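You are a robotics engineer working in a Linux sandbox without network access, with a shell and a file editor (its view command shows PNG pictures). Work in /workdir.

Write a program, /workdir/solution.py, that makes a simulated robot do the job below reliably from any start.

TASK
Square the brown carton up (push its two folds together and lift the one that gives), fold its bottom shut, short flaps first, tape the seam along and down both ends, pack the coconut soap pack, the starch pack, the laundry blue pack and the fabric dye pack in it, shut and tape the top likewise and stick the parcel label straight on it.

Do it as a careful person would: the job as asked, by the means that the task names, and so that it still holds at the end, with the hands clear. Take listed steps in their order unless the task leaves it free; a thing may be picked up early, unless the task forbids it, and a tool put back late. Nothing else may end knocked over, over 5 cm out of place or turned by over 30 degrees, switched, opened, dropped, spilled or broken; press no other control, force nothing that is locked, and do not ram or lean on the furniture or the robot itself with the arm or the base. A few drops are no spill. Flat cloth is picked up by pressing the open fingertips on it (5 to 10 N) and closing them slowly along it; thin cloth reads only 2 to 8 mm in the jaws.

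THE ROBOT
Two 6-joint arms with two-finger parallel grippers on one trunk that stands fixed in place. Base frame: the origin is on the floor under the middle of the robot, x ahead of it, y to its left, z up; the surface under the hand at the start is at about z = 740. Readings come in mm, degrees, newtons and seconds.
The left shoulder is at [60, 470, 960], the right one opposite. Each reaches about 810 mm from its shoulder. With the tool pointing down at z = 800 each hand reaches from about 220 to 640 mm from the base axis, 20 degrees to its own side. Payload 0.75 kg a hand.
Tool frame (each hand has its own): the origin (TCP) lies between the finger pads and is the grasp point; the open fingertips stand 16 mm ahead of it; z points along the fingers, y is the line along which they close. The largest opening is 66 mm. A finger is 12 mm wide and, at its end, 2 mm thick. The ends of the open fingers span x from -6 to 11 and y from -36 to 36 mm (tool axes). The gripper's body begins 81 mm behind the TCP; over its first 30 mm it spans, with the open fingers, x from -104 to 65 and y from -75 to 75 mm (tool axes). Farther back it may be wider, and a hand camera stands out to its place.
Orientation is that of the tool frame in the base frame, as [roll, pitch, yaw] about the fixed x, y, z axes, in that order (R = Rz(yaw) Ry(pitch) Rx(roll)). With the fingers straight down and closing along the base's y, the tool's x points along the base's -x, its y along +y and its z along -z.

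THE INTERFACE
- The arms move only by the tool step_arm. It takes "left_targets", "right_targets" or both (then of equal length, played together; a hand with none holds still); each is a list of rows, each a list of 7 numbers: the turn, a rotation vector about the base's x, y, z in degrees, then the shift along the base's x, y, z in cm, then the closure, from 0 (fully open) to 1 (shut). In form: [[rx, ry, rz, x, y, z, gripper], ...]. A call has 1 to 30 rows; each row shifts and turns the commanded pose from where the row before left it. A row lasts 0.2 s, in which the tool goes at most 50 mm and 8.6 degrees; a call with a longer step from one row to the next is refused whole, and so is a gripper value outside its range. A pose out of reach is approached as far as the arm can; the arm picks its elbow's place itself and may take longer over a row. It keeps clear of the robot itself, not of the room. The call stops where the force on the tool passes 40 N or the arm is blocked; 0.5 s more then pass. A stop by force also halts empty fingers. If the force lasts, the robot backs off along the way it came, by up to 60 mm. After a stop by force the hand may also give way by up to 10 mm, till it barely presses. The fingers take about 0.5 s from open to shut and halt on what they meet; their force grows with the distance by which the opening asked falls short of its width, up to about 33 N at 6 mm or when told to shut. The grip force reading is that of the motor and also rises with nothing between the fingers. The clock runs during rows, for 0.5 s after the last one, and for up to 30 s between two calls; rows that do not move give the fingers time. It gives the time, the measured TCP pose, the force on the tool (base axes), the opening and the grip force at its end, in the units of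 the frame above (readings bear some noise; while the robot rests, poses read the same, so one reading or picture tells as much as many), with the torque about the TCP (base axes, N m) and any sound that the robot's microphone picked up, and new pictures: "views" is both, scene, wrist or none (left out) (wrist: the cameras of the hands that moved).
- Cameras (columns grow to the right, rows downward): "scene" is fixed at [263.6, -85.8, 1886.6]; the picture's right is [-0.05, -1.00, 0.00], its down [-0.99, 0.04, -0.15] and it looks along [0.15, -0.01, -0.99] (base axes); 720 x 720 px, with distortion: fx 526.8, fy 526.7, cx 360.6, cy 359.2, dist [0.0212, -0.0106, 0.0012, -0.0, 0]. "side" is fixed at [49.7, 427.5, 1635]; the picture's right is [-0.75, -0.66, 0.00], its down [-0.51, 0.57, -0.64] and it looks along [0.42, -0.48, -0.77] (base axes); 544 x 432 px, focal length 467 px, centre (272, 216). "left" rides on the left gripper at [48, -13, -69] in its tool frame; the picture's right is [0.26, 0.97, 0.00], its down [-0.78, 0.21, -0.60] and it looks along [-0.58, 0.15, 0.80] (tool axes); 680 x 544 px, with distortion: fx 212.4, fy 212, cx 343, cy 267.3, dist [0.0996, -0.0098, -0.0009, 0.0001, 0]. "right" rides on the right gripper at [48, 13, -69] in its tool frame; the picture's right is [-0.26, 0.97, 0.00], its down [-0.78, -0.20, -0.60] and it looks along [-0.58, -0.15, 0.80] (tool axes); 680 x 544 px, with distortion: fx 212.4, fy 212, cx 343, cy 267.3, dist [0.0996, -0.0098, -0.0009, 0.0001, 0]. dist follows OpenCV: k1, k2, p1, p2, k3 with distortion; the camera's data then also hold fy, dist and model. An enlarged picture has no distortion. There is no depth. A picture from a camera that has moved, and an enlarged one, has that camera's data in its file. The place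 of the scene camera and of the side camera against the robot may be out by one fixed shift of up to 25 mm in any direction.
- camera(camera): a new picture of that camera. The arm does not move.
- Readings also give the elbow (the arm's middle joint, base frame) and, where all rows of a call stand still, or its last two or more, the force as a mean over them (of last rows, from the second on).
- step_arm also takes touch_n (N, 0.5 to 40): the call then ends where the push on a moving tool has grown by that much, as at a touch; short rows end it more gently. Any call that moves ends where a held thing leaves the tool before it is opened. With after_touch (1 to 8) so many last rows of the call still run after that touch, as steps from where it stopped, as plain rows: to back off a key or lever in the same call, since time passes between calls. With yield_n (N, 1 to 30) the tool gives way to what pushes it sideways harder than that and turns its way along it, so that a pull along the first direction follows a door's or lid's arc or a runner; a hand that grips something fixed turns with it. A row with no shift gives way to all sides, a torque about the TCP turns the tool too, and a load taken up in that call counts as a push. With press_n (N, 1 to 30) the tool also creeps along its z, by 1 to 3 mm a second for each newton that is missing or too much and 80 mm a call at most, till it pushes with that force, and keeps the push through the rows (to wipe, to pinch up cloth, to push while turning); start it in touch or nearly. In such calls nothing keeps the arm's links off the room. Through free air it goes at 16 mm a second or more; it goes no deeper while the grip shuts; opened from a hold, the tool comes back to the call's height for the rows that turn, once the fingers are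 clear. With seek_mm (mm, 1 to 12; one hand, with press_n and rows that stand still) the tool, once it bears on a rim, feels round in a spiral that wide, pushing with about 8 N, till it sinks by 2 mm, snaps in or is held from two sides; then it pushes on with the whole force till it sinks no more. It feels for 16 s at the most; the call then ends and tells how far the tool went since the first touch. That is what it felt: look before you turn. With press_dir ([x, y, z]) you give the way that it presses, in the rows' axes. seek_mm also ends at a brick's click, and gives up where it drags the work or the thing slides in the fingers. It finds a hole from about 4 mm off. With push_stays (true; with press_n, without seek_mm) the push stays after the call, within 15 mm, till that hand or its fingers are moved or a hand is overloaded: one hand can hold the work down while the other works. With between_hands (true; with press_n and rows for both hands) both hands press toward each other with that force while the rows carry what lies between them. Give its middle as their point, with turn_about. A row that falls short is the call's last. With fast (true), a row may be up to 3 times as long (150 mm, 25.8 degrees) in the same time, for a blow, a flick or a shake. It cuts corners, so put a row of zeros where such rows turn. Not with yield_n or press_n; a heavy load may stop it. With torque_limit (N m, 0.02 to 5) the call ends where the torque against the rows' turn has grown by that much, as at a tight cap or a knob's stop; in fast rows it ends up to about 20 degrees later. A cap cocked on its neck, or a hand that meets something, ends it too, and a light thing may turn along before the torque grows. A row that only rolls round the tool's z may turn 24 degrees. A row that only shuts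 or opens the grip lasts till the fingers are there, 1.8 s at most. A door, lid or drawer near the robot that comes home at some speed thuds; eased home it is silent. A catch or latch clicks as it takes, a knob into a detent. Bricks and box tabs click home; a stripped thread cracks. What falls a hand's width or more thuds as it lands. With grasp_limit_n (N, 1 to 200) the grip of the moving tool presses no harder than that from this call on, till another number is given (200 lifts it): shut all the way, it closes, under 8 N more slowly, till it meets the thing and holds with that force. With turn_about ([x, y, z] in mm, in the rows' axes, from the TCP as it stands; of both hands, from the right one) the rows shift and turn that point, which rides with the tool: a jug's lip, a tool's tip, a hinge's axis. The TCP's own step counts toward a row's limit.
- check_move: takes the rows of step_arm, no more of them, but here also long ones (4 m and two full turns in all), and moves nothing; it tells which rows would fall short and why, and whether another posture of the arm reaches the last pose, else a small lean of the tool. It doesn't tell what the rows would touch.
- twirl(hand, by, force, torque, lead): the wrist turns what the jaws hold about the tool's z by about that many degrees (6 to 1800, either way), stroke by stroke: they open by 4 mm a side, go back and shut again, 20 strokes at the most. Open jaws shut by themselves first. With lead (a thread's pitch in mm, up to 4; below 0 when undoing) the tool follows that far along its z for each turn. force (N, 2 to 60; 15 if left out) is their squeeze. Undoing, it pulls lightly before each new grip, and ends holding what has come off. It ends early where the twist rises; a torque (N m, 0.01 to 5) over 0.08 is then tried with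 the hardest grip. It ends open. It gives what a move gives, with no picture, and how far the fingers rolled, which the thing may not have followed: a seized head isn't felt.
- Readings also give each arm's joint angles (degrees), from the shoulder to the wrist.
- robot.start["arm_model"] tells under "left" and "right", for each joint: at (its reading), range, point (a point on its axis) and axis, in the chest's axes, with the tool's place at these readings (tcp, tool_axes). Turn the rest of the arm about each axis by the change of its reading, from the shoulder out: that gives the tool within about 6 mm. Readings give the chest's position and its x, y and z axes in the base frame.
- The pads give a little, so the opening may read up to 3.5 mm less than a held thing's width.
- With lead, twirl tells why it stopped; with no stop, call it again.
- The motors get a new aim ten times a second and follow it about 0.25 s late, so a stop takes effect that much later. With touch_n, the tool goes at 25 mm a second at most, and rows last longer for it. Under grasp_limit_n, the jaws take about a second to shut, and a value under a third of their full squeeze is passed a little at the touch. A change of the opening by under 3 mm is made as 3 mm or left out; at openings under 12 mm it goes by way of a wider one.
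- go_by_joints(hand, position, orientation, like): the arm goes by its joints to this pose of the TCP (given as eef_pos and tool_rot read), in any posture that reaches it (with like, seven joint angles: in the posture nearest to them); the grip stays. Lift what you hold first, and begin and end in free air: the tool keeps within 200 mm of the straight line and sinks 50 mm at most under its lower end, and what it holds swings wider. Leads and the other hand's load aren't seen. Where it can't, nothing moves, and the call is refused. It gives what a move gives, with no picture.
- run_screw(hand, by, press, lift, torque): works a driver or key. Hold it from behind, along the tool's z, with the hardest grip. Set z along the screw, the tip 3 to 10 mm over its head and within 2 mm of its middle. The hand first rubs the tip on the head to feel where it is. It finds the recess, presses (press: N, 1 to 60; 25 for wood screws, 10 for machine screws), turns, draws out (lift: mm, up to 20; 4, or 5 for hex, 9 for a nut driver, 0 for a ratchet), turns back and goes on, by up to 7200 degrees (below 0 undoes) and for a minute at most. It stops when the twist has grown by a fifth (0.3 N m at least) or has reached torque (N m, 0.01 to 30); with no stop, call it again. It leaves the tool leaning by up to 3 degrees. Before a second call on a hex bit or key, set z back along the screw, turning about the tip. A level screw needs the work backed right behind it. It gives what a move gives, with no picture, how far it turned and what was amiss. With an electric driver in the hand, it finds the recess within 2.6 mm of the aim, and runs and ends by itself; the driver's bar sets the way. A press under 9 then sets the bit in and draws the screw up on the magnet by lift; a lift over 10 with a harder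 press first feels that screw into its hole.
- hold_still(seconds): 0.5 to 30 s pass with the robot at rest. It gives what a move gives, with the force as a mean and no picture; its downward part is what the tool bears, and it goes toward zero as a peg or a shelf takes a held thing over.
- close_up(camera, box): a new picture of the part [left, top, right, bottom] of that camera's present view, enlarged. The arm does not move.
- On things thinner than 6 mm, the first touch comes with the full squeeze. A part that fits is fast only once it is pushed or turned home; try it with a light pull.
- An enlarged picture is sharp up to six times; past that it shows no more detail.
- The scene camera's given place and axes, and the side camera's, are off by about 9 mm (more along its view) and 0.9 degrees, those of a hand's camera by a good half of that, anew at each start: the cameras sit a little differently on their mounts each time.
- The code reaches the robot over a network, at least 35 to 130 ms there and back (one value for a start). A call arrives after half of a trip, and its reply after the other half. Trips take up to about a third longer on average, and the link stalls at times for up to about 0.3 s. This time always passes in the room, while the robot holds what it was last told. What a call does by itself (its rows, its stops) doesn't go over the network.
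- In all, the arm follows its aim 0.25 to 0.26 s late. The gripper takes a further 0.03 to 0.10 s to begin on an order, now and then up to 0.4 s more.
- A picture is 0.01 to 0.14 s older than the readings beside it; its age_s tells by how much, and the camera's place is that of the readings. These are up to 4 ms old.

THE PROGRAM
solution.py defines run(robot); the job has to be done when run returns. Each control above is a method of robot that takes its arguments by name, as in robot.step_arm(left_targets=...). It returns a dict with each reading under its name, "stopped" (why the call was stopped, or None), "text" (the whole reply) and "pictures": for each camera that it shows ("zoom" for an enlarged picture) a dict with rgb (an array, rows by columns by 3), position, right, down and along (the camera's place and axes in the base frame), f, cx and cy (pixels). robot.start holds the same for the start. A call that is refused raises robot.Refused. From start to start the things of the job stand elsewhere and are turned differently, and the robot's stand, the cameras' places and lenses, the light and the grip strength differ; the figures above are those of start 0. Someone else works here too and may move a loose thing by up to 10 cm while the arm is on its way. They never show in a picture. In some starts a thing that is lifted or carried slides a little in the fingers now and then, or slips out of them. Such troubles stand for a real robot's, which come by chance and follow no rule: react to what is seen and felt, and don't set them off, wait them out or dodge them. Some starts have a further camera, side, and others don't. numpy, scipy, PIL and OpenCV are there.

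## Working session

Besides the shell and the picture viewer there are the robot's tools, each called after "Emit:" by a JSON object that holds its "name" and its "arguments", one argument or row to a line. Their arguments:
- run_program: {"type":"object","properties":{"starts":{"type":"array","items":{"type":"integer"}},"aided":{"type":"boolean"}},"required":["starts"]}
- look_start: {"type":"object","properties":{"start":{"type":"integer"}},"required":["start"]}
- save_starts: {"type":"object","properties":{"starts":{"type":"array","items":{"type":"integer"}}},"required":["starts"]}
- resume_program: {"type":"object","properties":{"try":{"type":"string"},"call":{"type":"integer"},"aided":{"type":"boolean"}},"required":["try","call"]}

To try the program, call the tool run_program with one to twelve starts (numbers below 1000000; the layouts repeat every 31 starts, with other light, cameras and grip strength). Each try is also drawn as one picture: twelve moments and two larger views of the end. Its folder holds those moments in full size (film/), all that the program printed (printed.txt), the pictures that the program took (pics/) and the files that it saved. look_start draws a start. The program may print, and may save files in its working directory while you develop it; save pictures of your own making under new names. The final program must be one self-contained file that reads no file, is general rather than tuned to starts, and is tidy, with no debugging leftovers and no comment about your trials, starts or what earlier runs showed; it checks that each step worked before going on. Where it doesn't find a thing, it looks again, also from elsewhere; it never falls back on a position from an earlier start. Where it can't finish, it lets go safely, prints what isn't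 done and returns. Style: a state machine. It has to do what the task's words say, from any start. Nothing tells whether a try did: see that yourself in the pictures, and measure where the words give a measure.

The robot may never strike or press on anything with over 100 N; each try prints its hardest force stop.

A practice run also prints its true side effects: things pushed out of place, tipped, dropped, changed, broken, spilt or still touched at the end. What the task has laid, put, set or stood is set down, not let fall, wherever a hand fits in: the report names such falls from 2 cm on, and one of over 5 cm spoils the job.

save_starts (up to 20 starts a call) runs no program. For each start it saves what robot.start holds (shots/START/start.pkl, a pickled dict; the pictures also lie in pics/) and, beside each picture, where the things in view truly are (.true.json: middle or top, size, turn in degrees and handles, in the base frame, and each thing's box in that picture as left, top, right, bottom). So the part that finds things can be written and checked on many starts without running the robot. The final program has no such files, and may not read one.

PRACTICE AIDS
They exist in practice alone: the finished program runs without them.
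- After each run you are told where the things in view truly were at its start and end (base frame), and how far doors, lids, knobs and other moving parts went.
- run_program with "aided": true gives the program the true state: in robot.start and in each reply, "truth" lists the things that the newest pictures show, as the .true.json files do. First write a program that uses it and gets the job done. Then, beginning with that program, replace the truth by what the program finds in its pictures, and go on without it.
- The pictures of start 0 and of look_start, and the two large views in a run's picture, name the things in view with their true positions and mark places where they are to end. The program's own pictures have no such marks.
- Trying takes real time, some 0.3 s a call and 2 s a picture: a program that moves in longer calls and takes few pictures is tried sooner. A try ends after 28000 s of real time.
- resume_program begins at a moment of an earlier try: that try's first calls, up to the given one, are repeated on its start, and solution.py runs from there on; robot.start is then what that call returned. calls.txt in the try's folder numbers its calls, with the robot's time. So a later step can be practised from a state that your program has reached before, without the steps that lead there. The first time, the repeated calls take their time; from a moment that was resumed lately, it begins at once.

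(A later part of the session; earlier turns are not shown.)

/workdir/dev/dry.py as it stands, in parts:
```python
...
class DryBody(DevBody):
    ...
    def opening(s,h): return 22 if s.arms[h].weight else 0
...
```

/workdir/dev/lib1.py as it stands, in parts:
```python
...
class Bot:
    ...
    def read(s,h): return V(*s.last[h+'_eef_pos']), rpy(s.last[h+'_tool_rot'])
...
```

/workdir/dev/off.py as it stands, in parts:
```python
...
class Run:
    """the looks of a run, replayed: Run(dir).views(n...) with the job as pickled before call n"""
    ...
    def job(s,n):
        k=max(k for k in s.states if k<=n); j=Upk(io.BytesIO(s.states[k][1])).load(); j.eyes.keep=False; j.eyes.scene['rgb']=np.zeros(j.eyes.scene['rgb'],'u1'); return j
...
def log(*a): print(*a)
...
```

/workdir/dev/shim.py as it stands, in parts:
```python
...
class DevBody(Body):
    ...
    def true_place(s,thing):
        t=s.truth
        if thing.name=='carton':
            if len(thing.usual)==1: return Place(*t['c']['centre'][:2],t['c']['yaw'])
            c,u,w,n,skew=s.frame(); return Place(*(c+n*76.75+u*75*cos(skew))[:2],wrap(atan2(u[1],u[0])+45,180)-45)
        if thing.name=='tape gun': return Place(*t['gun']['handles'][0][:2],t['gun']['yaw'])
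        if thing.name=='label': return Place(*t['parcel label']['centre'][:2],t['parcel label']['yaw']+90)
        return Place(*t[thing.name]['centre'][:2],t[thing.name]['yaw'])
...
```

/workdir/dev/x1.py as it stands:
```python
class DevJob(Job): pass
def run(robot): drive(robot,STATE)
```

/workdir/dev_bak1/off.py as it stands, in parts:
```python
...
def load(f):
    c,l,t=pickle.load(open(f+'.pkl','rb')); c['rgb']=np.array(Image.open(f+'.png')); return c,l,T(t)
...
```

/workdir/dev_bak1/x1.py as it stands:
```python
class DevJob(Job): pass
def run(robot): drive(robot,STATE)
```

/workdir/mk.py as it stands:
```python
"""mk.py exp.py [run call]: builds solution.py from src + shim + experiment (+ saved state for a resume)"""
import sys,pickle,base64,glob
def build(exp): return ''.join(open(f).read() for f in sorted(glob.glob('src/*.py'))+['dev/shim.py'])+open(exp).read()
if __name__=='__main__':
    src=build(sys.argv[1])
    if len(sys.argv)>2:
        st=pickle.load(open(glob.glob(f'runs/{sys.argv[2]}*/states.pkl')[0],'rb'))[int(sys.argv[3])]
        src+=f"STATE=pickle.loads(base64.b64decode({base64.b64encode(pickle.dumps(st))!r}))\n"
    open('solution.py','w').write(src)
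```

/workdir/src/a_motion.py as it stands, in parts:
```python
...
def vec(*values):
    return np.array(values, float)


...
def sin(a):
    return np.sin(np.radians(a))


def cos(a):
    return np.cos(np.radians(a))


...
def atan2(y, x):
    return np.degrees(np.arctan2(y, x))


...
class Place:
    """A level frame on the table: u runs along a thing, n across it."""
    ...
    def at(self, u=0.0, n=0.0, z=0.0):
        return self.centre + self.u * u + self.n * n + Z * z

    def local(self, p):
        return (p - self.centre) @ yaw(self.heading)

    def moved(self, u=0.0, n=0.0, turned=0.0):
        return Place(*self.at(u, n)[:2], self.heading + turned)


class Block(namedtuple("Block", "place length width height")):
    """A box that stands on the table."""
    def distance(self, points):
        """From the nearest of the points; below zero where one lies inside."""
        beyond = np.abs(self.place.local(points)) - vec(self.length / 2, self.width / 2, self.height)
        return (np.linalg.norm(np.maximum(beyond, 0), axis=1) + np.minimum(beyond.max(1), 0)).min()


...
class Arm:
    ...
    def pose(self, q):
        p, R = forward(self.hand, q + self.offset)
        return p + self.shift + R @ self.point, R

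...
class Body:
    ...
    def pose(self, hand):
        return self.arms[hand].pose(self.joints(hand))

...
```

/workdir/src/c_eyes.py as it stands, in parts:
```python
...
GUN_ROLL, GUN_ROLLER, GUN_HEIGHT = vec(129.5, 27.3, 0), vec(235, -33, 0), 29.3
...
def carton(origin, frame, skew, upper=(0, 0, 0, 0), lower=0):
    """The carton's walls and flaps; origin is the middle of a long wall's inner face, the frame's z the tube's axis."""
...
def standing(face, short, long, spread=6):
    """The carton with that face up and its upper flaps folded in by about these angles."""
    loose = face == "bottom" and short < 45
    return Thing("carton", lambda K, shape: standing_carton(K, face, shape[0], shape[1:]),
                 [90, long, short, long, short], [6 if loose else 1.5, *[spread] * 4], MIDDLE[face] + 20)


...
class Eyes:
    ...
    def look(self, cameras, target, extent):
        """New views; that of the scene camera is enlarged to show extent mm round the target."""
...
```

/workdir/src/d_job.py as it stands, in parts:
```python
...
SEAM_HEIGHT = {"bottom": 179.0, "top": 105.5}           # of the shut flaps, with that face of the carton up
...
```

View /workdir/v/a.png

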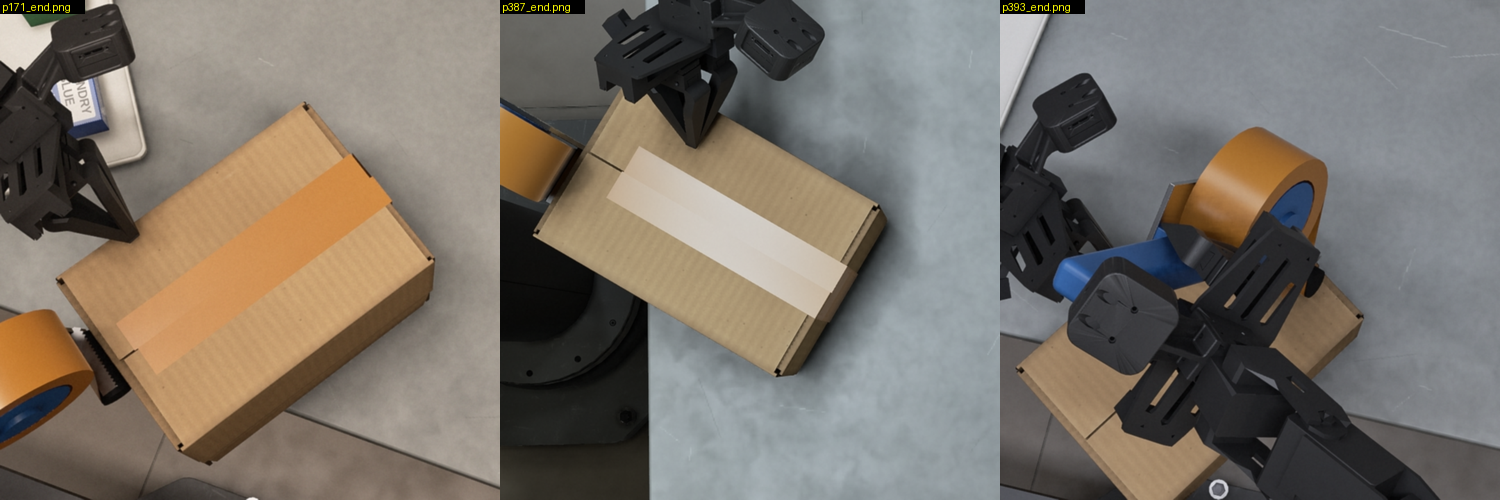

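```bash
cd /workdir && cat >> dev/shim.py <<'E'
def gunlog(job,tag='',look=True):
    b=job.body
    if look: e=job.eyes; e.keep=False; e.look(['scene'],job.carton.at(z=150),300); e.keep=True
    g=b.truth['gun']; K=b.true_place(standing('top',0,0)); top=SEAM_HEIGHT[job.face]
    H,C=K.local(vec(*g['handles'][0])),K.local(vec(*g['centre'])); d=C-H; T=atan2(d[0],-d[2])-10.5
    r=H+vec(235*sin(T)-33*cos(T),d[1]*2.5,-235*cos(T)-33*sin(T)-top)
    p,R=b.pose('right'); A=job.carton.local(p)-Z*top; gx=R@job.gun_axes[:,0]
    log('  G',tag,'true',r.round(),round(T),'arm',A.round(),round(atan2(gx@job.carton.u,-gx[2])),'K',job.carton.local(K.centre)[:2].round(),round(K.heading-job.carton.heading),'g',b.opening('right'),'side',round(atan2(d[1],np.hypot(d[0],d[2]))))
E
cat > /tmp/t.py <<'E'
exec(open('dev/off.py').read())
for st in (1,11,2):
    R=Run(f'056_start{st}'); n=max(R.states); j=R.job(n); b=j.body; b.joints=lambda h:b.arms[h].aim; b.opening=lambda h:0
    print(st,{k:v for k,v in b.truth['gun'].items() if k!='box'},[k for k in b.truth if 'c ' not in k]); gunlog(j,look=False)
E
python3 /tmp/t.py;  awk '/^== fetch_gun/{c++} c>=2' runs/056_start2/log.txt | grep -v "^ T" | cut -c1-150 | tail -48; grep -E "^ see.*carton" runs/056_start2/log.txt | cut -c1-60
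```

```text
1 {'name': 'blue tape gun', 'centre': [200.0, 81.0, 1000.0], 'size': [307.0, 125.0, 58.0], 'yaw': -34.0, 'tilt': 92, 'foot_top_z': [856.0, 1143.0], 'handles': [[130.0, 129.0, 1042.0]], 'n': 170} ['c', 'coconut soap pack', 'starch pack', 'laundry blue pack', 'parcel label', 'goods tray', 'orange t-shirt', 'white wash basket', 'gun', 'label feeder', 'carton leaflet', 'folded orange t-shirt']
  G  true [-126.   14.  -44.] 53 arm [-125.   -0.  -46.] 55 K [ -3. -10.] 1 g 0 side -1
11 {'name': 'blue tape gun', 'centre': [189.0, 74.0, 912.0], 'size': [307.0, 125.0, 58.0], 'yaw': -32.0, 'tilt': 90, 'foot_top_z': [761.0, 1063.0], 'handles': [[121.0, 117.0, 964.0]], 'n': 386} ['c', 'coconut soap pack', 'starch pack', 'laundry blue pack', 'parcel label', 'goods tray', 'gun', 'label feeder', 'orange t-shirt', 'white wash basket', 'carton leaflet', 'folded orange t-shirt', 'black peg']
  G  true [-126.  -27.  -67.] 47 arm [-126.   -0.  -46.] 55 K [-15.   9.] -4 g 0 side -1
2 {'name': 'blue tape gun', 'centre': [373.0, -20.0, 1003.0], 'size': [307.0, 125.0, 58.0], 'yaw': -44.0, 'tilt': 76, 'foot_top_z': [836.0, 1169.0], 'handles': [[322.0, 18.0, 1074.0]], 'n': 392} ['c', 'coconut soap pack', 'starch pack', 'laundry blue pack', 'parcel label', 'goods tray', 'gun', 'orange t-shirt', 'label feeder', 'white wash basket', 'carton leaflet', 'folded orange t-shirt']
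  G  true [90. 15. 11.] 31 arm [-11.  -6.   2.] 19 K [-62. -17.] -4 g 0 side -2
== fetch_gun @327 t685
 see#330 tape gu [407 -309] -16 s0.81 d0.2 err [3.1 4.2] -1.2
 conf#332 tape gu [407 -311] -15 s0.92 d0.3 err [4. 2.] -0.3
#333 r p[467 -329 746] e[2 -2 1] F[3 2 4] g66
#337 grip r 1.00 -> 26.3 F9.6 3.7s
TROUBLE fetch_gun the tape gun's handle is not in the fingers
== recover:fetch_gun @338 t705
#339 grip r 0.33 -> 44.2 F0.1 1.6s
#340 r p[456 -319 1009] e[0 5 -1] F[-1 1 -8] g44
 see#345 carton [376 -19] -30 [90 51 88 52 89] s0.94 d0.2 err [4.6 2.9] -0.4 | bT52 bW90 fT52 lT87 lW90 rT87
== fetch_gun @345 t719
 see#348 tape gu [410 -302] -18 s0.83 d0.2 err [3.7 4.5] -0.8
 conf#350 tape gu [410 -304] -17 s0.98 d0.3 err [4. 2.5] -0.2
#351 r p[465 -320 744] e[-1 1 0] F[-3 -1 9] g66
#353 grip r 1.00 -> 36.4 F9.4 5.8s
TROUBLE fetch_gun the tape gun's handle is not in the fingers
== recover:fetch_gun @354 t739
#355 grip r 0.18 -> 54.6 F0.0 1.5s
#356 r p[458 -316 1010] e[0 3 0] F[0 0 -8] g55
 see#361 carton [376 -19] -30 [90 51 89 52 89] s0.93 d0.1 err [4.5 2.9] -0.5 | bT52 bW90 fT52 lT87 lW90 rT87
== fetch_gun @361 t754
 see#364 tape gu [413 -298] -19 s0.84 d0.2 err [3.6 3.5] -0.7
 conf#366 tape gu [412 -300] -18 s0.97 d0.3 err [4. 1.4] -0.1
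#367 r p[470 -319 746] e[1 0 1] F[3 3 5] g66
#370 grip r 1.00 -> 22.1 F10.1 4.2s
#371 r p[508 -331 849] e[-1 0 -1] F[-16 -4 -4] g22
#372 grip r 1.00 -> 21.8 F32.7 1.0s
#373 r p[509 -332 956] e[0 0 -4] F[0 0 -13] g22
 inhand#374 [-33.5 -0.7 -42.4] 36.6 side 1.3 true [-39. 2.8 -40.2] 36.4 side 0.1
== hold_flaps @374 t779
 conf#377 carton [375 -19] -30 [90 48 91 52 89] s0.93 d0.3 err [3.4 3. ] -0.5 | bB90 bT52 bW90 fB90 fT52 lB90 lT87 lW90 rT87 rW90
#378 l p[378 -22 893] e[-1 -1 1] F[-1 -3 5] g56
#380 l p[380 -21 851] e[1 1 2] F[-8 9 34] g33
== start_tape @380 t790
 inhand#382 [-33.6 -1.4 -42.4] 36.7 side 1.6 true [-34.3 4.2 -45.1] 37.0 side 0.3
#383 r p[498 -90 777] e[-1 2 -2] F[3 0 2] g22
 NOTE#387 {'heard': 'rip, snap, rip, rip'}
#387 r p[478 -77 831] e[-5 5 -4] F[3 -2 -14] g22
== tape_seam @387 t804
 NOTE#388 {'heard': 'rip'}
#388 r p[454 -85 832] e[24 -34 -26] F[22 8 -3] g24
#389 l p[361 55 869] e[-1 -1 -1] F[-11 8 3] g0
#390 l p[361 57 849] e[0 1 0] F[-1 0 28] g0
 NOTE#391 {'stopped': 'stopped in row 18 (right hand): the arm was blocked; the commanded pose is now the measured one', 'heard': 'rip, rip', 'stopped
#391
TROUBLE tape_seam stopped in row 18 (right hand): the arm was blocked; the commanded pose is now the measured one
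== recover:tape_seam @392 t818
== end @392 t818
 see#4 carton [461 26] -95 [2] s1.00 d0.2 err [-14. -15.3] -
 see#61 carton [481 10] -94 [2] s0.94 d0.2 err [0.8 5.6] -0.
 see#84 carton [482 -67] -94 [90] s0.94 d0.2 err [1.6 6.2] -
 see#100 carton [382 -32] -38 [85 0 2 1 -1] s0.94 d0.2 err [
 see#117 carton [378 -34] -41 [88 -1 88 -1 85] s0.85 d0.2 er
 see#129 carton [377 -39] -34 [92 53 91 51 103] s0.98 d0.2 e
 see#179 carton [378 -34] -33 [92 87 90 89 90] s0.87 d0.2 er
 see#197 carton [382 -17] -34 [90 -2 1 2 -1] s0.90 d0.2 err 
 see#212 carton [381 -15] -34 [90 -33 1 -41 0] s0.96 d0.2 er
 see#234 carton [379 -16] -34 [89 -34 2 -41 0] s0.89 d0.2 er
 see#256 carton [381 -13] -34 [90 -33 1 -40 0] s0.92 d0.2 er
 see#277 carton [381 -14] -34 [90 -33 1 -40 0] s0.97 d0.2 er
 see#297 carton [381 -13] -34 [89 -34 1 -39 0] s0.91 d0.2 er
 see#314 carton [380 -16] -35 [90 -33 85 -40 85] s0.93 d0.2 
 see#327 carton [375 -19] -30 [90 51 89 52 89] s0.94 d0.1 er
 see#345 carton [376 -19] -30 [90 51 88 52 89] s0.94 d0.2 er
 see#361 carton [376 -19] -30 [90 51 89 52 89] s0.93 d0.1 er
```

```bash
cd /workdir
cat > /tmp/t.py <<'E'
exec(open('dev/off.py').read())
R=Run('056_start11'); b=R.job(max(R.states)).body
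for k in ('label feeder','parcel label','carton leaflet','white wash basket'): print({a:v for a,v in b.truth[k].items() if a not in('box','n')})
LAY=pickle.load(open('dev/layouts.pkl','rb')); size=b.truth['label feeder']['size']
for i in range(31):
    L=LAY[i]; K=Place(*L['c']); G=Place(*L['gun']).moved(-93.7,-17.3); roll=K.local(G.at(*GUN_ROLL))
    F=Block(Place(*L['lab'][:2],L['lab'][2]+90).moved(27),size[1],size[0],75)
    side=np.array([G.at(u,-11) for u in (-58,0,69)]+[G.at(u,-47) for u in (130,200,247)])
    def gap(shift,near): return np.hypot(max(0,roll[0]+shift-311),max(0,abs(roll[1]-near)-29))-53
    need={near:next(s for s in range(0,80) if gap(s,near)>=4) for near in (0,-30,30)}
    print(i,'need',*need.values(),'feeder',round(F.distance(side+Z*20)),end=' | ' if i%3<2 else '\n')
E
python3 /tmp/t.py
```

```text
{'name': 'label feeder', 'centre': [444.0, -485.0, 777.0], 'size': [120.0, 118.0, 75.0], 'yaw': -68.0, 'tilt': 0, 'foot_top_z': [740.0, 815.0]}
{'name': 'parcel label', 'centre': [420.0, -494.0, 815.0], 'size': [76.0, 114.0, 0.0], 'yaw': -68.0, 'tilt': 0, 'foot_top_z': [814.0, 816.0]}
{'name': 'carton leaflet', 'centre': [845.0, -426.0, 873.0], 'size': [420.0, 193.0, 265.0], 'yaw': -105.0, 'tilt': 0, 'foot_top_z': [740.0, 1005.0]}
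{'name': 'white wash basket', 'centre': [451.0, 675.0, 780.0], 'size': [270.0, 230.0, 80.0], 'yaw': -90.0, 'tilt': 0, 'foot_top_z': [740.0, 820.0]}
0 need 0 0 0 feeder 37 | 1 need 0 0 44 feeder 95 | 2 need 25 0 43 feeder 51
3 need 42 36 42 feeder 36 | 4 need 23 6 24 feeder 34 | 5 need 16 0 18 feeder 61
6 need 0 0 7 feeder 65 | 7 need 44 33 44 feeder 30 | 8 need 42 42 42 feeder 44
9 need 27 25 27 feeder 69 | 10 need 23 0 26 feeder 36 | 11 need 0 0 0 feeder 77
12 need 46 52 5 feeder 54 | 13 need 0 0 0 feeder 29 | 14 need 22 5 23 feeder 33
15 need 23 6 24 feeder 34 | 16 need 0 0 0 feeder 38 | 17 need 28 26 28 feeder 20
18 need 51 45 51 feeder 47 | 19 need 0 0 36 feeder 20 | 20 need 46 46 46 feeder 50
21 need 0 0 26 feeder 72 | 22 need 0 0 0 feeder 72 | 23 need 43 44 32 feeder 72
24 need 0 0 0 feeder 95 | 25 need 52 55 30 feeder 115 | 26 need 48 43 48 feeder 61
27 need 22 5 23 feeder 33 | 28 need 0 0 0 feeder 77 | 29 need 26 12 26 feeder 35
30 need 26 0 43 feeder 64 | 
```

```bash
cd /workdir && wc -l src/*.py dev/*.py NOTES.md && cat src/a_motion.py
```

```text
   384 src/a_motion.py
   216 src/b_vision.py
   215 src/c_eyes.py
   684 src/d_job.py
    15 src/e_machine.py
    56 dev/cal1.py
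    27 dev/cal2.py
    25 dev/cal3.py
    29 dev/cal4.py
   100 dev/dry.py
    11 dev/e1.py
    21 dev/e10.py
    24 dev/e11.py
    15 dev/e12.py
    12 dev/e13.py
    15 dev/e2.py
    19 dev/e3.py
    19 dev/e4.py
    21 dev/e5.py
    16 dev/e6.py
    58 dev/e7.py
    48 dev/e8.py
    14 dev/e9.py
    58 dev/fake.py
    22 dev/fr.py
    19 dev/fr2.py
    15 dev/fr3.py
    13 dev/grid.py
    16 dev/grid2.py
   130 dev/lib0.py
   195 dev/lib1.py
    41 dev/off.py
    21 dev/rect.py
    13 dev/room.py
   146 dev/shim.py
   123 dev/steps.py
    29 dev/stiff.py
    16 dev/t.py
     2 dev/x1.py
     6 dev/x2.py
    46 NOTES.md
  2955 total
"""Squares up a flat carton, tapes its bottom, packs it, tapes its top and labels it.

Lengths are in mm, angles in degrees, forces in newtons, all in the base frame unless said otherwise.
"""
from collections import Counter, namedtuple
from itertools import product

import cv2
import numpy as np
from scipy.optimize import least_squares
from scipy.spatial.transform import Rotation

TABLE = 740.0
X, Y, Z = np.eye(3)
ZERO = np.zeros(3)


class Trouble(Exception):
    """A step did not go as it should."""


class Blocked(Trouble):
    """A motion was stopped by force or fell short."""


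# ------------------------------------------------------------------ geometry

def vec(*values):
    return np.array(values, float)


def unit(v):
    return np.asarray(v, float) / np.linalg.norm(v)


def sin(a):
    return np.sin(np.radians(a))


def cos(a):
    return np.cos(np.radians(a))


def tan(a):
    return np.tan(np.radians(a))


def atan2(y, x):
    return np.degrees(np.arctan2(y, x))


def wrap(a, period=360):
    return (a + period / 2) % period - period / 2


def turn(rotvec):
    return Rotation.from_rotvec(rotvec, degrees=True).as_matrix()


def turn_between(a, b):
    """The rotation vector that takes the axes a to the axes b."""
    return Rotation.from_matrix(b @ a.T).as_rotvec(degrees=True)


def yaw(a):
    c, s = cos(a), sin(a)
    return np.array([[c, -s, 0], [s, c, 0], [0, 0, 1]])


def pitch(a):
    c, s = cos(a), sin(a)
    return np.array([[c, 0, s], [0, 1, 0], [-s, 0, c]])


def axes(z, y):
    """Tool axes with the fingers along z, closing as nearly along y as they can."""
    z = unit(z)
    y = unit(y - z * (y @ z))
    return np.stack([np.cross(y, z), y, z], 1)


def leaning(y, *leans):
    """Tool axes that point down and close along y, with the wrist leant by each (direction, angle)."""
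    return axes(-Z - sum(d * tan(a) for d, a in leans), y)


class Place:
    """A level frame on the table: u runs along a thing, n across it."""

    def __init__(self, x, y, heading):
        self.centre = vec(x, y, TABLE)
        self.heading = heading
        self.u, self.n = yaw(heading).T[:2]

    def at(self, u=0.0, n=0.0, z=0.0):
        return self.centre + self.u * u + self.n * n + Z * z

    def local(self, p):
        return (p - self.centre) @ yaw(self.heading)

    def moved(self, u=0.0, n=0.0, turned=0.0):
        return Place(*self.at(u, n)[:2], self.heading + turned)


class Block(namedtuple("Block", "place length width height")):
    """A box that stands on the table."""

    def distance(self, points):
        """From the nearest of the points; below zero where one lies inside."""
        beyond = np.abs(self.place.local(points)) - vec(self.length / 2, self.width / 2, self.height)
        return (np.linalg.norm(np.maximum(beyond, 0), axis=1) + np.minimum(beyond.max(1), 0)).min()


# ------------------------------------------------------------------ the arms

HANDS = ("left", "right")
SIDE = {"left": -1, "right": 1}
SHOULDER = {"left": vec(60, 470, 960), "right": vec(60, -470, 960)}
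UPPER_ARM, FOREARM, HAND, ELBOW_KINK = 305.94, 300.0, 199.7, 11.31
LOWEST, HIGHEST = vec(-172, -102, 4, -172, -103, -172), vec(172, 68, 176, 172, 124, 172)
STICTION = vec(0.2, 1.1, 0.5, 0.22, 0.23, 0.28)     # how far each joint stays behind its command
GIVE = vec(0.37, 0.27, 0.14, 0.59, 0.14, 2.1)       # how far each joint yields to one N m
FINGERTIPS = vec(0, 0, 16)
FULL_OPENING = 66.0
HULL = np.array([(x, y, z) for x in (-25, 25) for y in (-75, -35, 0, 35, 75) for z in (-81, -111)]
                + [(x, y, z) for x, z in ((65, -69), (65, -94), (-101, -96), (-90, -150)) for y in (-25, 25)]
                + [(x, y, z) for x in (-35, 35) for y in (-35, 35) for z in (-140, -200)]
                + [(x, y, -35) for x in (-18, 22) for y in (-52, 52)], float)      # points on the hand's body
PEDESTAL = Block(Place(0, 0, 0), 340, 1300, 94)

Way = namedtuple("Way", "p R grip push", defaults=(None,) * 4)
Way.__doc__ = "A waypoint: the working point, tool axes, closure and force to exert; None keeps the last."


def links(hand, q):
    """The elbow, the wrist, the tool's axes and the six joint axes at the joint angles q."""
    s = SIDE[hand]
    trunk = yaw(s * q[0])
    forearm = trunk @ pitch(q[1] + q[2])
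    rolled = forearm @ yaw(s * q[3])
    R = rolled @ pitch(q[4]) @ yaw(s * q[5])
    elbow = SHOULDER[hand] + (trunk @ pitch(q[1] + ELBOW_KINK))[:, 2] * UPPER_ARM
    wrist = elbow + forearm[:, 2] * FOREARM
    return elbow, wrist, R, (s * Z, trunk[:, 1], trunk[:, 1], s * forearm[:, 2], rolled[:, 1], s * R[:, 2])


def forward(hand, q):
    _, wrist, R, _ = links(hand, q)
    return wrist + R[:, 2] * HAND, R


def inverse(hand, p, R):
    """The joint angles (elbow up, wrist bent forward) of a TCP pose, or None where it is too far."""
    s = SIDE[hand]
    w = p - R[:, 2] * HAND - SHOULDER[hand]
    d = np.linalg.norm(w)
    if d > UPPER_ARM + FOREARM - 2:
        return None
    base = atan2(w[1], w[0])
    raised = np.degrees(np.arccos((UPPER_ARM ** 2 + d * d - FOREARM ** 2) / (2 * UPPER_ARM * d)))
    bent = np.degrees(np.arccos((d * d - UPPER_ARM ** 2 - FOREARM ** 2) / (2 * UPPER_ARM * FOREARM)))
    shoulder = atan2(np.hypot(w[0], w[1]), w[2]) - raised - ELBOW_KINK
    elbow = bent + ELBOW_KINK
    M = (yaw(base) @ pitch(shoulder + elbow)).T @ R
    return vec(s * base, shoulder, elbow, s * atan2(M[1, 2], M[0, 2]),
               np.degrees(np.arccos(np.clip(M[2, 2], -1, 1))), s * atan2(M[2, 1], -M[2, 0]))


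def sag(hand, q):
    """How far the joints sink under the arm's own weight."""
    _, _, R, axis = links(hand, q)
    moment, out = np.cross(R[:, 2], -Z), sin(q[1] + q[2])
    return vec(0, 1.2 * sin(q[1] + ELBOW_KINK) + 0.55 * out, 0.4 * out,
               0.55 * moment @ axis[3], 0.15 * moment @ axis[4], 0)


def strain(hand, q, force, point):
    """How far the joints' commands must lead for a point of the tool to exert a force."""
    elbow, wrist, R, axis = links(hand, q)
    p = wrist + R @ (point + Z * HAND)
    pivots = (SHOULDER[hand], SHOULDER[hand], elbow, wrist, wrist, wrist)
    return GIVE * vec(*[np.cross(p - o, force) @ a for o, a in zip(pivots, axis)]) / 1000


class Arm:
    """One arm's calibration, its load and what it was last told."""

    def __init__(self, hand):
        self.hand = hand
        self.offset, self.shift = np.zeros(6), ZERO     # true pose = forward(reading + offset) + shift
        self.mount = np.zeros(6)                        # the hand camera's turn and shift on its mount
        self.point = FINGERTIPS                         # the working point, in the tool's frame
        self.weight, self.weight_at = 0.0, ZERO
        self.grip, self.push = 0.0, ZERO
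        self.command = self.aim = None
        self.lag, self.trim = np.zeros(6), np.zeros(6)

    def pose(self, q):
        p, R = forward(self.hand, q + self.offset)
        return p + self.shift + R @ self.point, R

    def solve(self, p, R):
        """The joint readings that put the working point at p, or None where the arm can't."""
        q = inverse(self.hand, p - self.shift - R @ self.point, R)
        if q is None or np.any(q - self.offset < LOWEST) or np.any(q - self.offset > HIGHEST):
            return None
        return q - self.offset

    def leeway(self, ways, obstacles=()):
        """How far the arm stays from its limits and from obstacles; below zero where it can't follow the waypoints."""
        path = [inverse(self.hand, way.p - self.shift - way.R @ self.point, way.R) for way in ways]
        if any(q is None for q in path):
            return -100.0
        path = np.array(path) - self.offset
        if len(path) > 1 and np.abs(np.diff(path, axis=0))[:, 3:].max() > 130:
            return -100.0
        hull = np.concatenate([way.p + (HULL - self.point) @ way.R.T for way in ways])
        room = min(block.distance(hull) for block in (PEDESTAL, *obstacles))
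        return min((path - LOWEST).min(), (HIGHEST - path).min(), path[:, 2].min() - 18, path[:, 4].min() - 8, room / 3)

    def lead(self, q, lag, push):
        """The TCP pose to command so that the soft joints come to rest at q."""
        load = strain(self.hand, q, push, self.point) + strain(self.hand, q, Z * self.weight, self.weight_at)
        return forward(self.hand, q - sag(self.hand, q) + STICTION * lag + self.trim + load)

    def restart(self, command, q):
        self.command, self.aim, self.push = command, q, ZERO
        self.lag, self.trim = np.clip(sag(self.hand, q) / STICTION, -1, 1), np.zeros(6)


class Body:
    """Moves the two arms in true coordinates, allowing for their sag, friction and give."""

    def __init__(self, robot):
        self.robot = robot
        self.reading = robot.start
        self.arms = {hand: Arm(hand) for hand in HANDS}
        self.sounds = []

    def call(self, control, **arguments):
        try:
            reply = getattr(self.robot, control)(**arguments)
        except self.robot.Refused as refusal:
            raise Trouble(f"{control} was refused: {refusal}") from refusal
        if "left_eef_pos" in reply:
            self.reading = reply
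        if reply.get("heard"):
            self.sounds += str(reply["heard"]).split(", ")
        return reply

    def joints(self, hand):
        return np.array(self.reading[hand + "_joint angles"], float)[[0, 1, 3, 4, 5, 6]]

    def pose(self, hand):
        return self.arms[hand].pose(self.joints(hand))

    def aim(self, hand):
        return self.arms[hand].pose(self.arms[hand].aim)

    def miss(self, hand):
        """Where the working point is, less where it should be."""
        return self.pose(hand)[0] - self.aim(hand)[0]

    def opening(self, hand):
        return self.reading[hand + "_grip_width"]

    def choose(self, options, plan, enough=6, obstacles=()):
        """The first option whose waypoints the hands follow with ease, or else the easiest."""
        def ease(option):
            return min(enough, *[self.arms[hand].leeway(ways, obstacles) for hand, ways in plan(option).items()])
        return max(options, key=ease)

    def wait(self, seconds):
        self.call("hold_still", seconds=seconds)

    def take_over(self, hand, p, R):
        """Brings an arm to a pose by the robot's own planner, which fixes its commanded pose."""
        angles = Rotation.from_matrix(R).as_euler("xyz", degrees=True)
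        self.call("go_by_joints", hand=hand, position=p.tolist(), orientation=angles.tolist())
        self.arms[hand].restart((p, R), self.joints(hand))

    def grip(self, hand, closure, **options):
        """Shuts or opens the fingers with the arm at rest; gives the opening reached."""
        self.arms[hand].grip = closure
        self.call("step_arm", **{hand + "_targets": [[0, 0, 0, 0, 0, 0, closure]] * 2}, **options)
        return self.opening(hand)

    def move(self, ways, step=25, twist=6):
        """Straight moves through waypoints, the hands in time with each other; step is mm a row."""
        legs = {}
        for hand, way in ways.items():
            arm = self.arms[hand]
            legs[hand] = [Way(*self.aim(hand), arm.grip, arm.push)]
            for given in ([way] if isinstance(way, Way) else way):
                legs[hand].append(Way(*[old if new is None else new for old, new in zip(legs[hand][-1], given)]))
        paths = {hand: [] for hand in legs}
        for i in range(1, max(map(len, legs.values()))):
            pairs = {hand: (leg[min(i - 1, len(leg) - 1)], leg[min(i, len(leg) - 1)]) for hand, leg in legs.items()}
            rows = max(max(np.linalg.norm(b.p - a.p) / step, np.linalg.norm(turn_between(a.R, b.R)) / twist,
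                           np.linalg.norm(b.push - a.push) / 4) for a, b in pairs.values())
            rows = max(1, int(np.ceil(rows - 1e-6)))
            for hand, (a, b) in pairs.items():
                for k in np.arange(1, rows + 1) / rows:
                    q = self.arms[hand].solve(a.p + (b.p - a.p) * k, turn(turn_between(a.R, b.R) * k) @ a.R)
                    last = paths[hand][-1][0] if paths[hand] else self.arms[hand].aim
                    if q is None or np.abs(q - last).max() > 60:
                        raise Trouble(f"the {hand} arm can't go straight to {b.p.round()}")
                    paths[hand].append((q, b.grip, a.push + (b.push - a.push) * k))
        self.play(paths)

    def swing(self, ways, step=42, twist=7.5):
        """Moves through free air with the joints turning evenly."""
        ends = {hand: self.arms[hand].solve(way.p, way.R) for hand, way in ways.items()}
        for hand, q in ends.items():
            if q is None:
                raise Trouble(f"the {hand} arm can't reach {ways[hand].p.round()}")
        if all(np.abs(q - self.arms[hand].aim).max() < 0.1 and ways[hand].grip is None for hand, q in ends.items()):
            return
        rows = 1
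        for hand, q in ends.items():
            poses = [forward(hand, k) for k in np.linspace(self.arms[hand].aim, q, 11)]
            for (p, R), (p2, R2) in zip(poses, poses[1:]):
                rows = max(rows, 10 * np.linalg.norm(p2 - p) / step, 10 * np.linalg.norm(turn_between(R, R2)) / twist)
        paths = {}
        for hand, q in ends.items():
            arm = self.arms[hand]
            grip = arm.grip if ways[hand].grip is None else ways[hand].grip
            paths[hand] = [(k, grip, ZERO) for k in np.linspace(arm.aim, q, int(np.ceil(rows)) + 1)[1:]]
        self.play(paths)

    def settle(self, *hands, within=1.5, tries=3):
        """Trims the commands of free hands until they stand where they should."""
        for _ in range(tries):
            astray = [hand for hand in hands if np.linalg.norm(self.miss(hand)) > within]
            if not astray:
                return
            for hand in astray:
                arm = self.arms[hand]
                error = arm.aim - self.joints(hand)
                wrong, onward = np.abs(error) > 0.1, np.sign(error) == np.sign(arm.lag)
                arm.trim = np.clip(arm.trim + error * wrong * np.where(onward, 0.9, 0.5), -0.7, 0.7)
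                lag = np.sign(error) * np.where(onward, np.maximum(np.abs(arm.lag), 0.8), 0.5)
                arm.lag = np.where(wrong, lag, arm.lag)
            self.play({hand: [(self.arms[hand].aim, self.arms[hand].grip, self.arms[hand].push)] for hand in astray})

    def play(self, paths):
        """Sends paths of (joint angles, closure, force) to the robot as rows."""
        states = {}
        for hand, path in paths.items():
            arm = self.arms[hand]
            states[hand] = [(arm.command, arm.aim, arm.lag, arm.grip, arm.push)]
            for q, grip, push in path:
                _, last, lag, _, _ = states[hand][-1]
                lag = np.clip(lag + (q - last) / 0.15, -1, 1)
                states[hand].append((arm.lead(q, lag, push), q, lag, grip, push))
        rows, after = {hand: [] for hand in paths}, {hand: [] for hand in paths}
        for i in range(1, len(next(iter(states.values())))):
            steps = {hand: (s[i][0][0] - s[i - 1][0][0], turn_between(s[i - 1][0][1], s[i][0][1]))
                     for hand, s in states.items()}
            parts = 1 + int(max(max(np.linalg.norm(d) / 49, np.linalg.norm(r) / 8.5) for d, r in steps.values()))
            for hand, (shift, rotvec) in steps.items():
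                (p, R), q = states[hand][i - 1][:2]
                _, q2, lag, grip, push = states[hand][i]
                for k in np.arange(1, parts + 1) / parts:
                    rows[hand].append([float(v) for v in (*rotvec / parts, *shift / parts / 10, grip)])
                    after[hand].append(((p + shift * k, turn(rotvec * k) @ R), q + (q2 - q) * k, lag, grip, push))
        for i in range(0, len(next(iter(rows.values()))), 30):
            reply = self.call("step_arm", **{hand + "_targets": rows[hand][i:i + 30] for hand in rows})
            short = any("out of reach" in key for key in reply)
            for hand in rows:
                arm = self.arms[hand]
                arm.command, arm.aim, arm.lag, arm.grip, arm.push = after[hand][i:i + 30][-1]
            if reply["stopped"] or short:
                for hand in rows:
                    self.regain(hand, after[hand][i:i + 30], "now the measured" in str(reply["stopped"]))
                raise Blocked(reply["stopped"] or "a pose was out of reach")

    def regain(self, hand, planned, reset):
        """Works out the commanded pose after a call that ended early."""
        p = vec(*self.reading[hand + "_eef_pos"])
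        R = Rotation.from_euler("xyz", self.reading[hand + "_tool_rot"], degrees=True).as_matrix()
        q = self.joints(hand)
        nearest = min(planned, key=lambda state: np.abs(state[1] - q).sum())
        self.arms[hand].restart((p, R) if reset else nearest[0], q)
```

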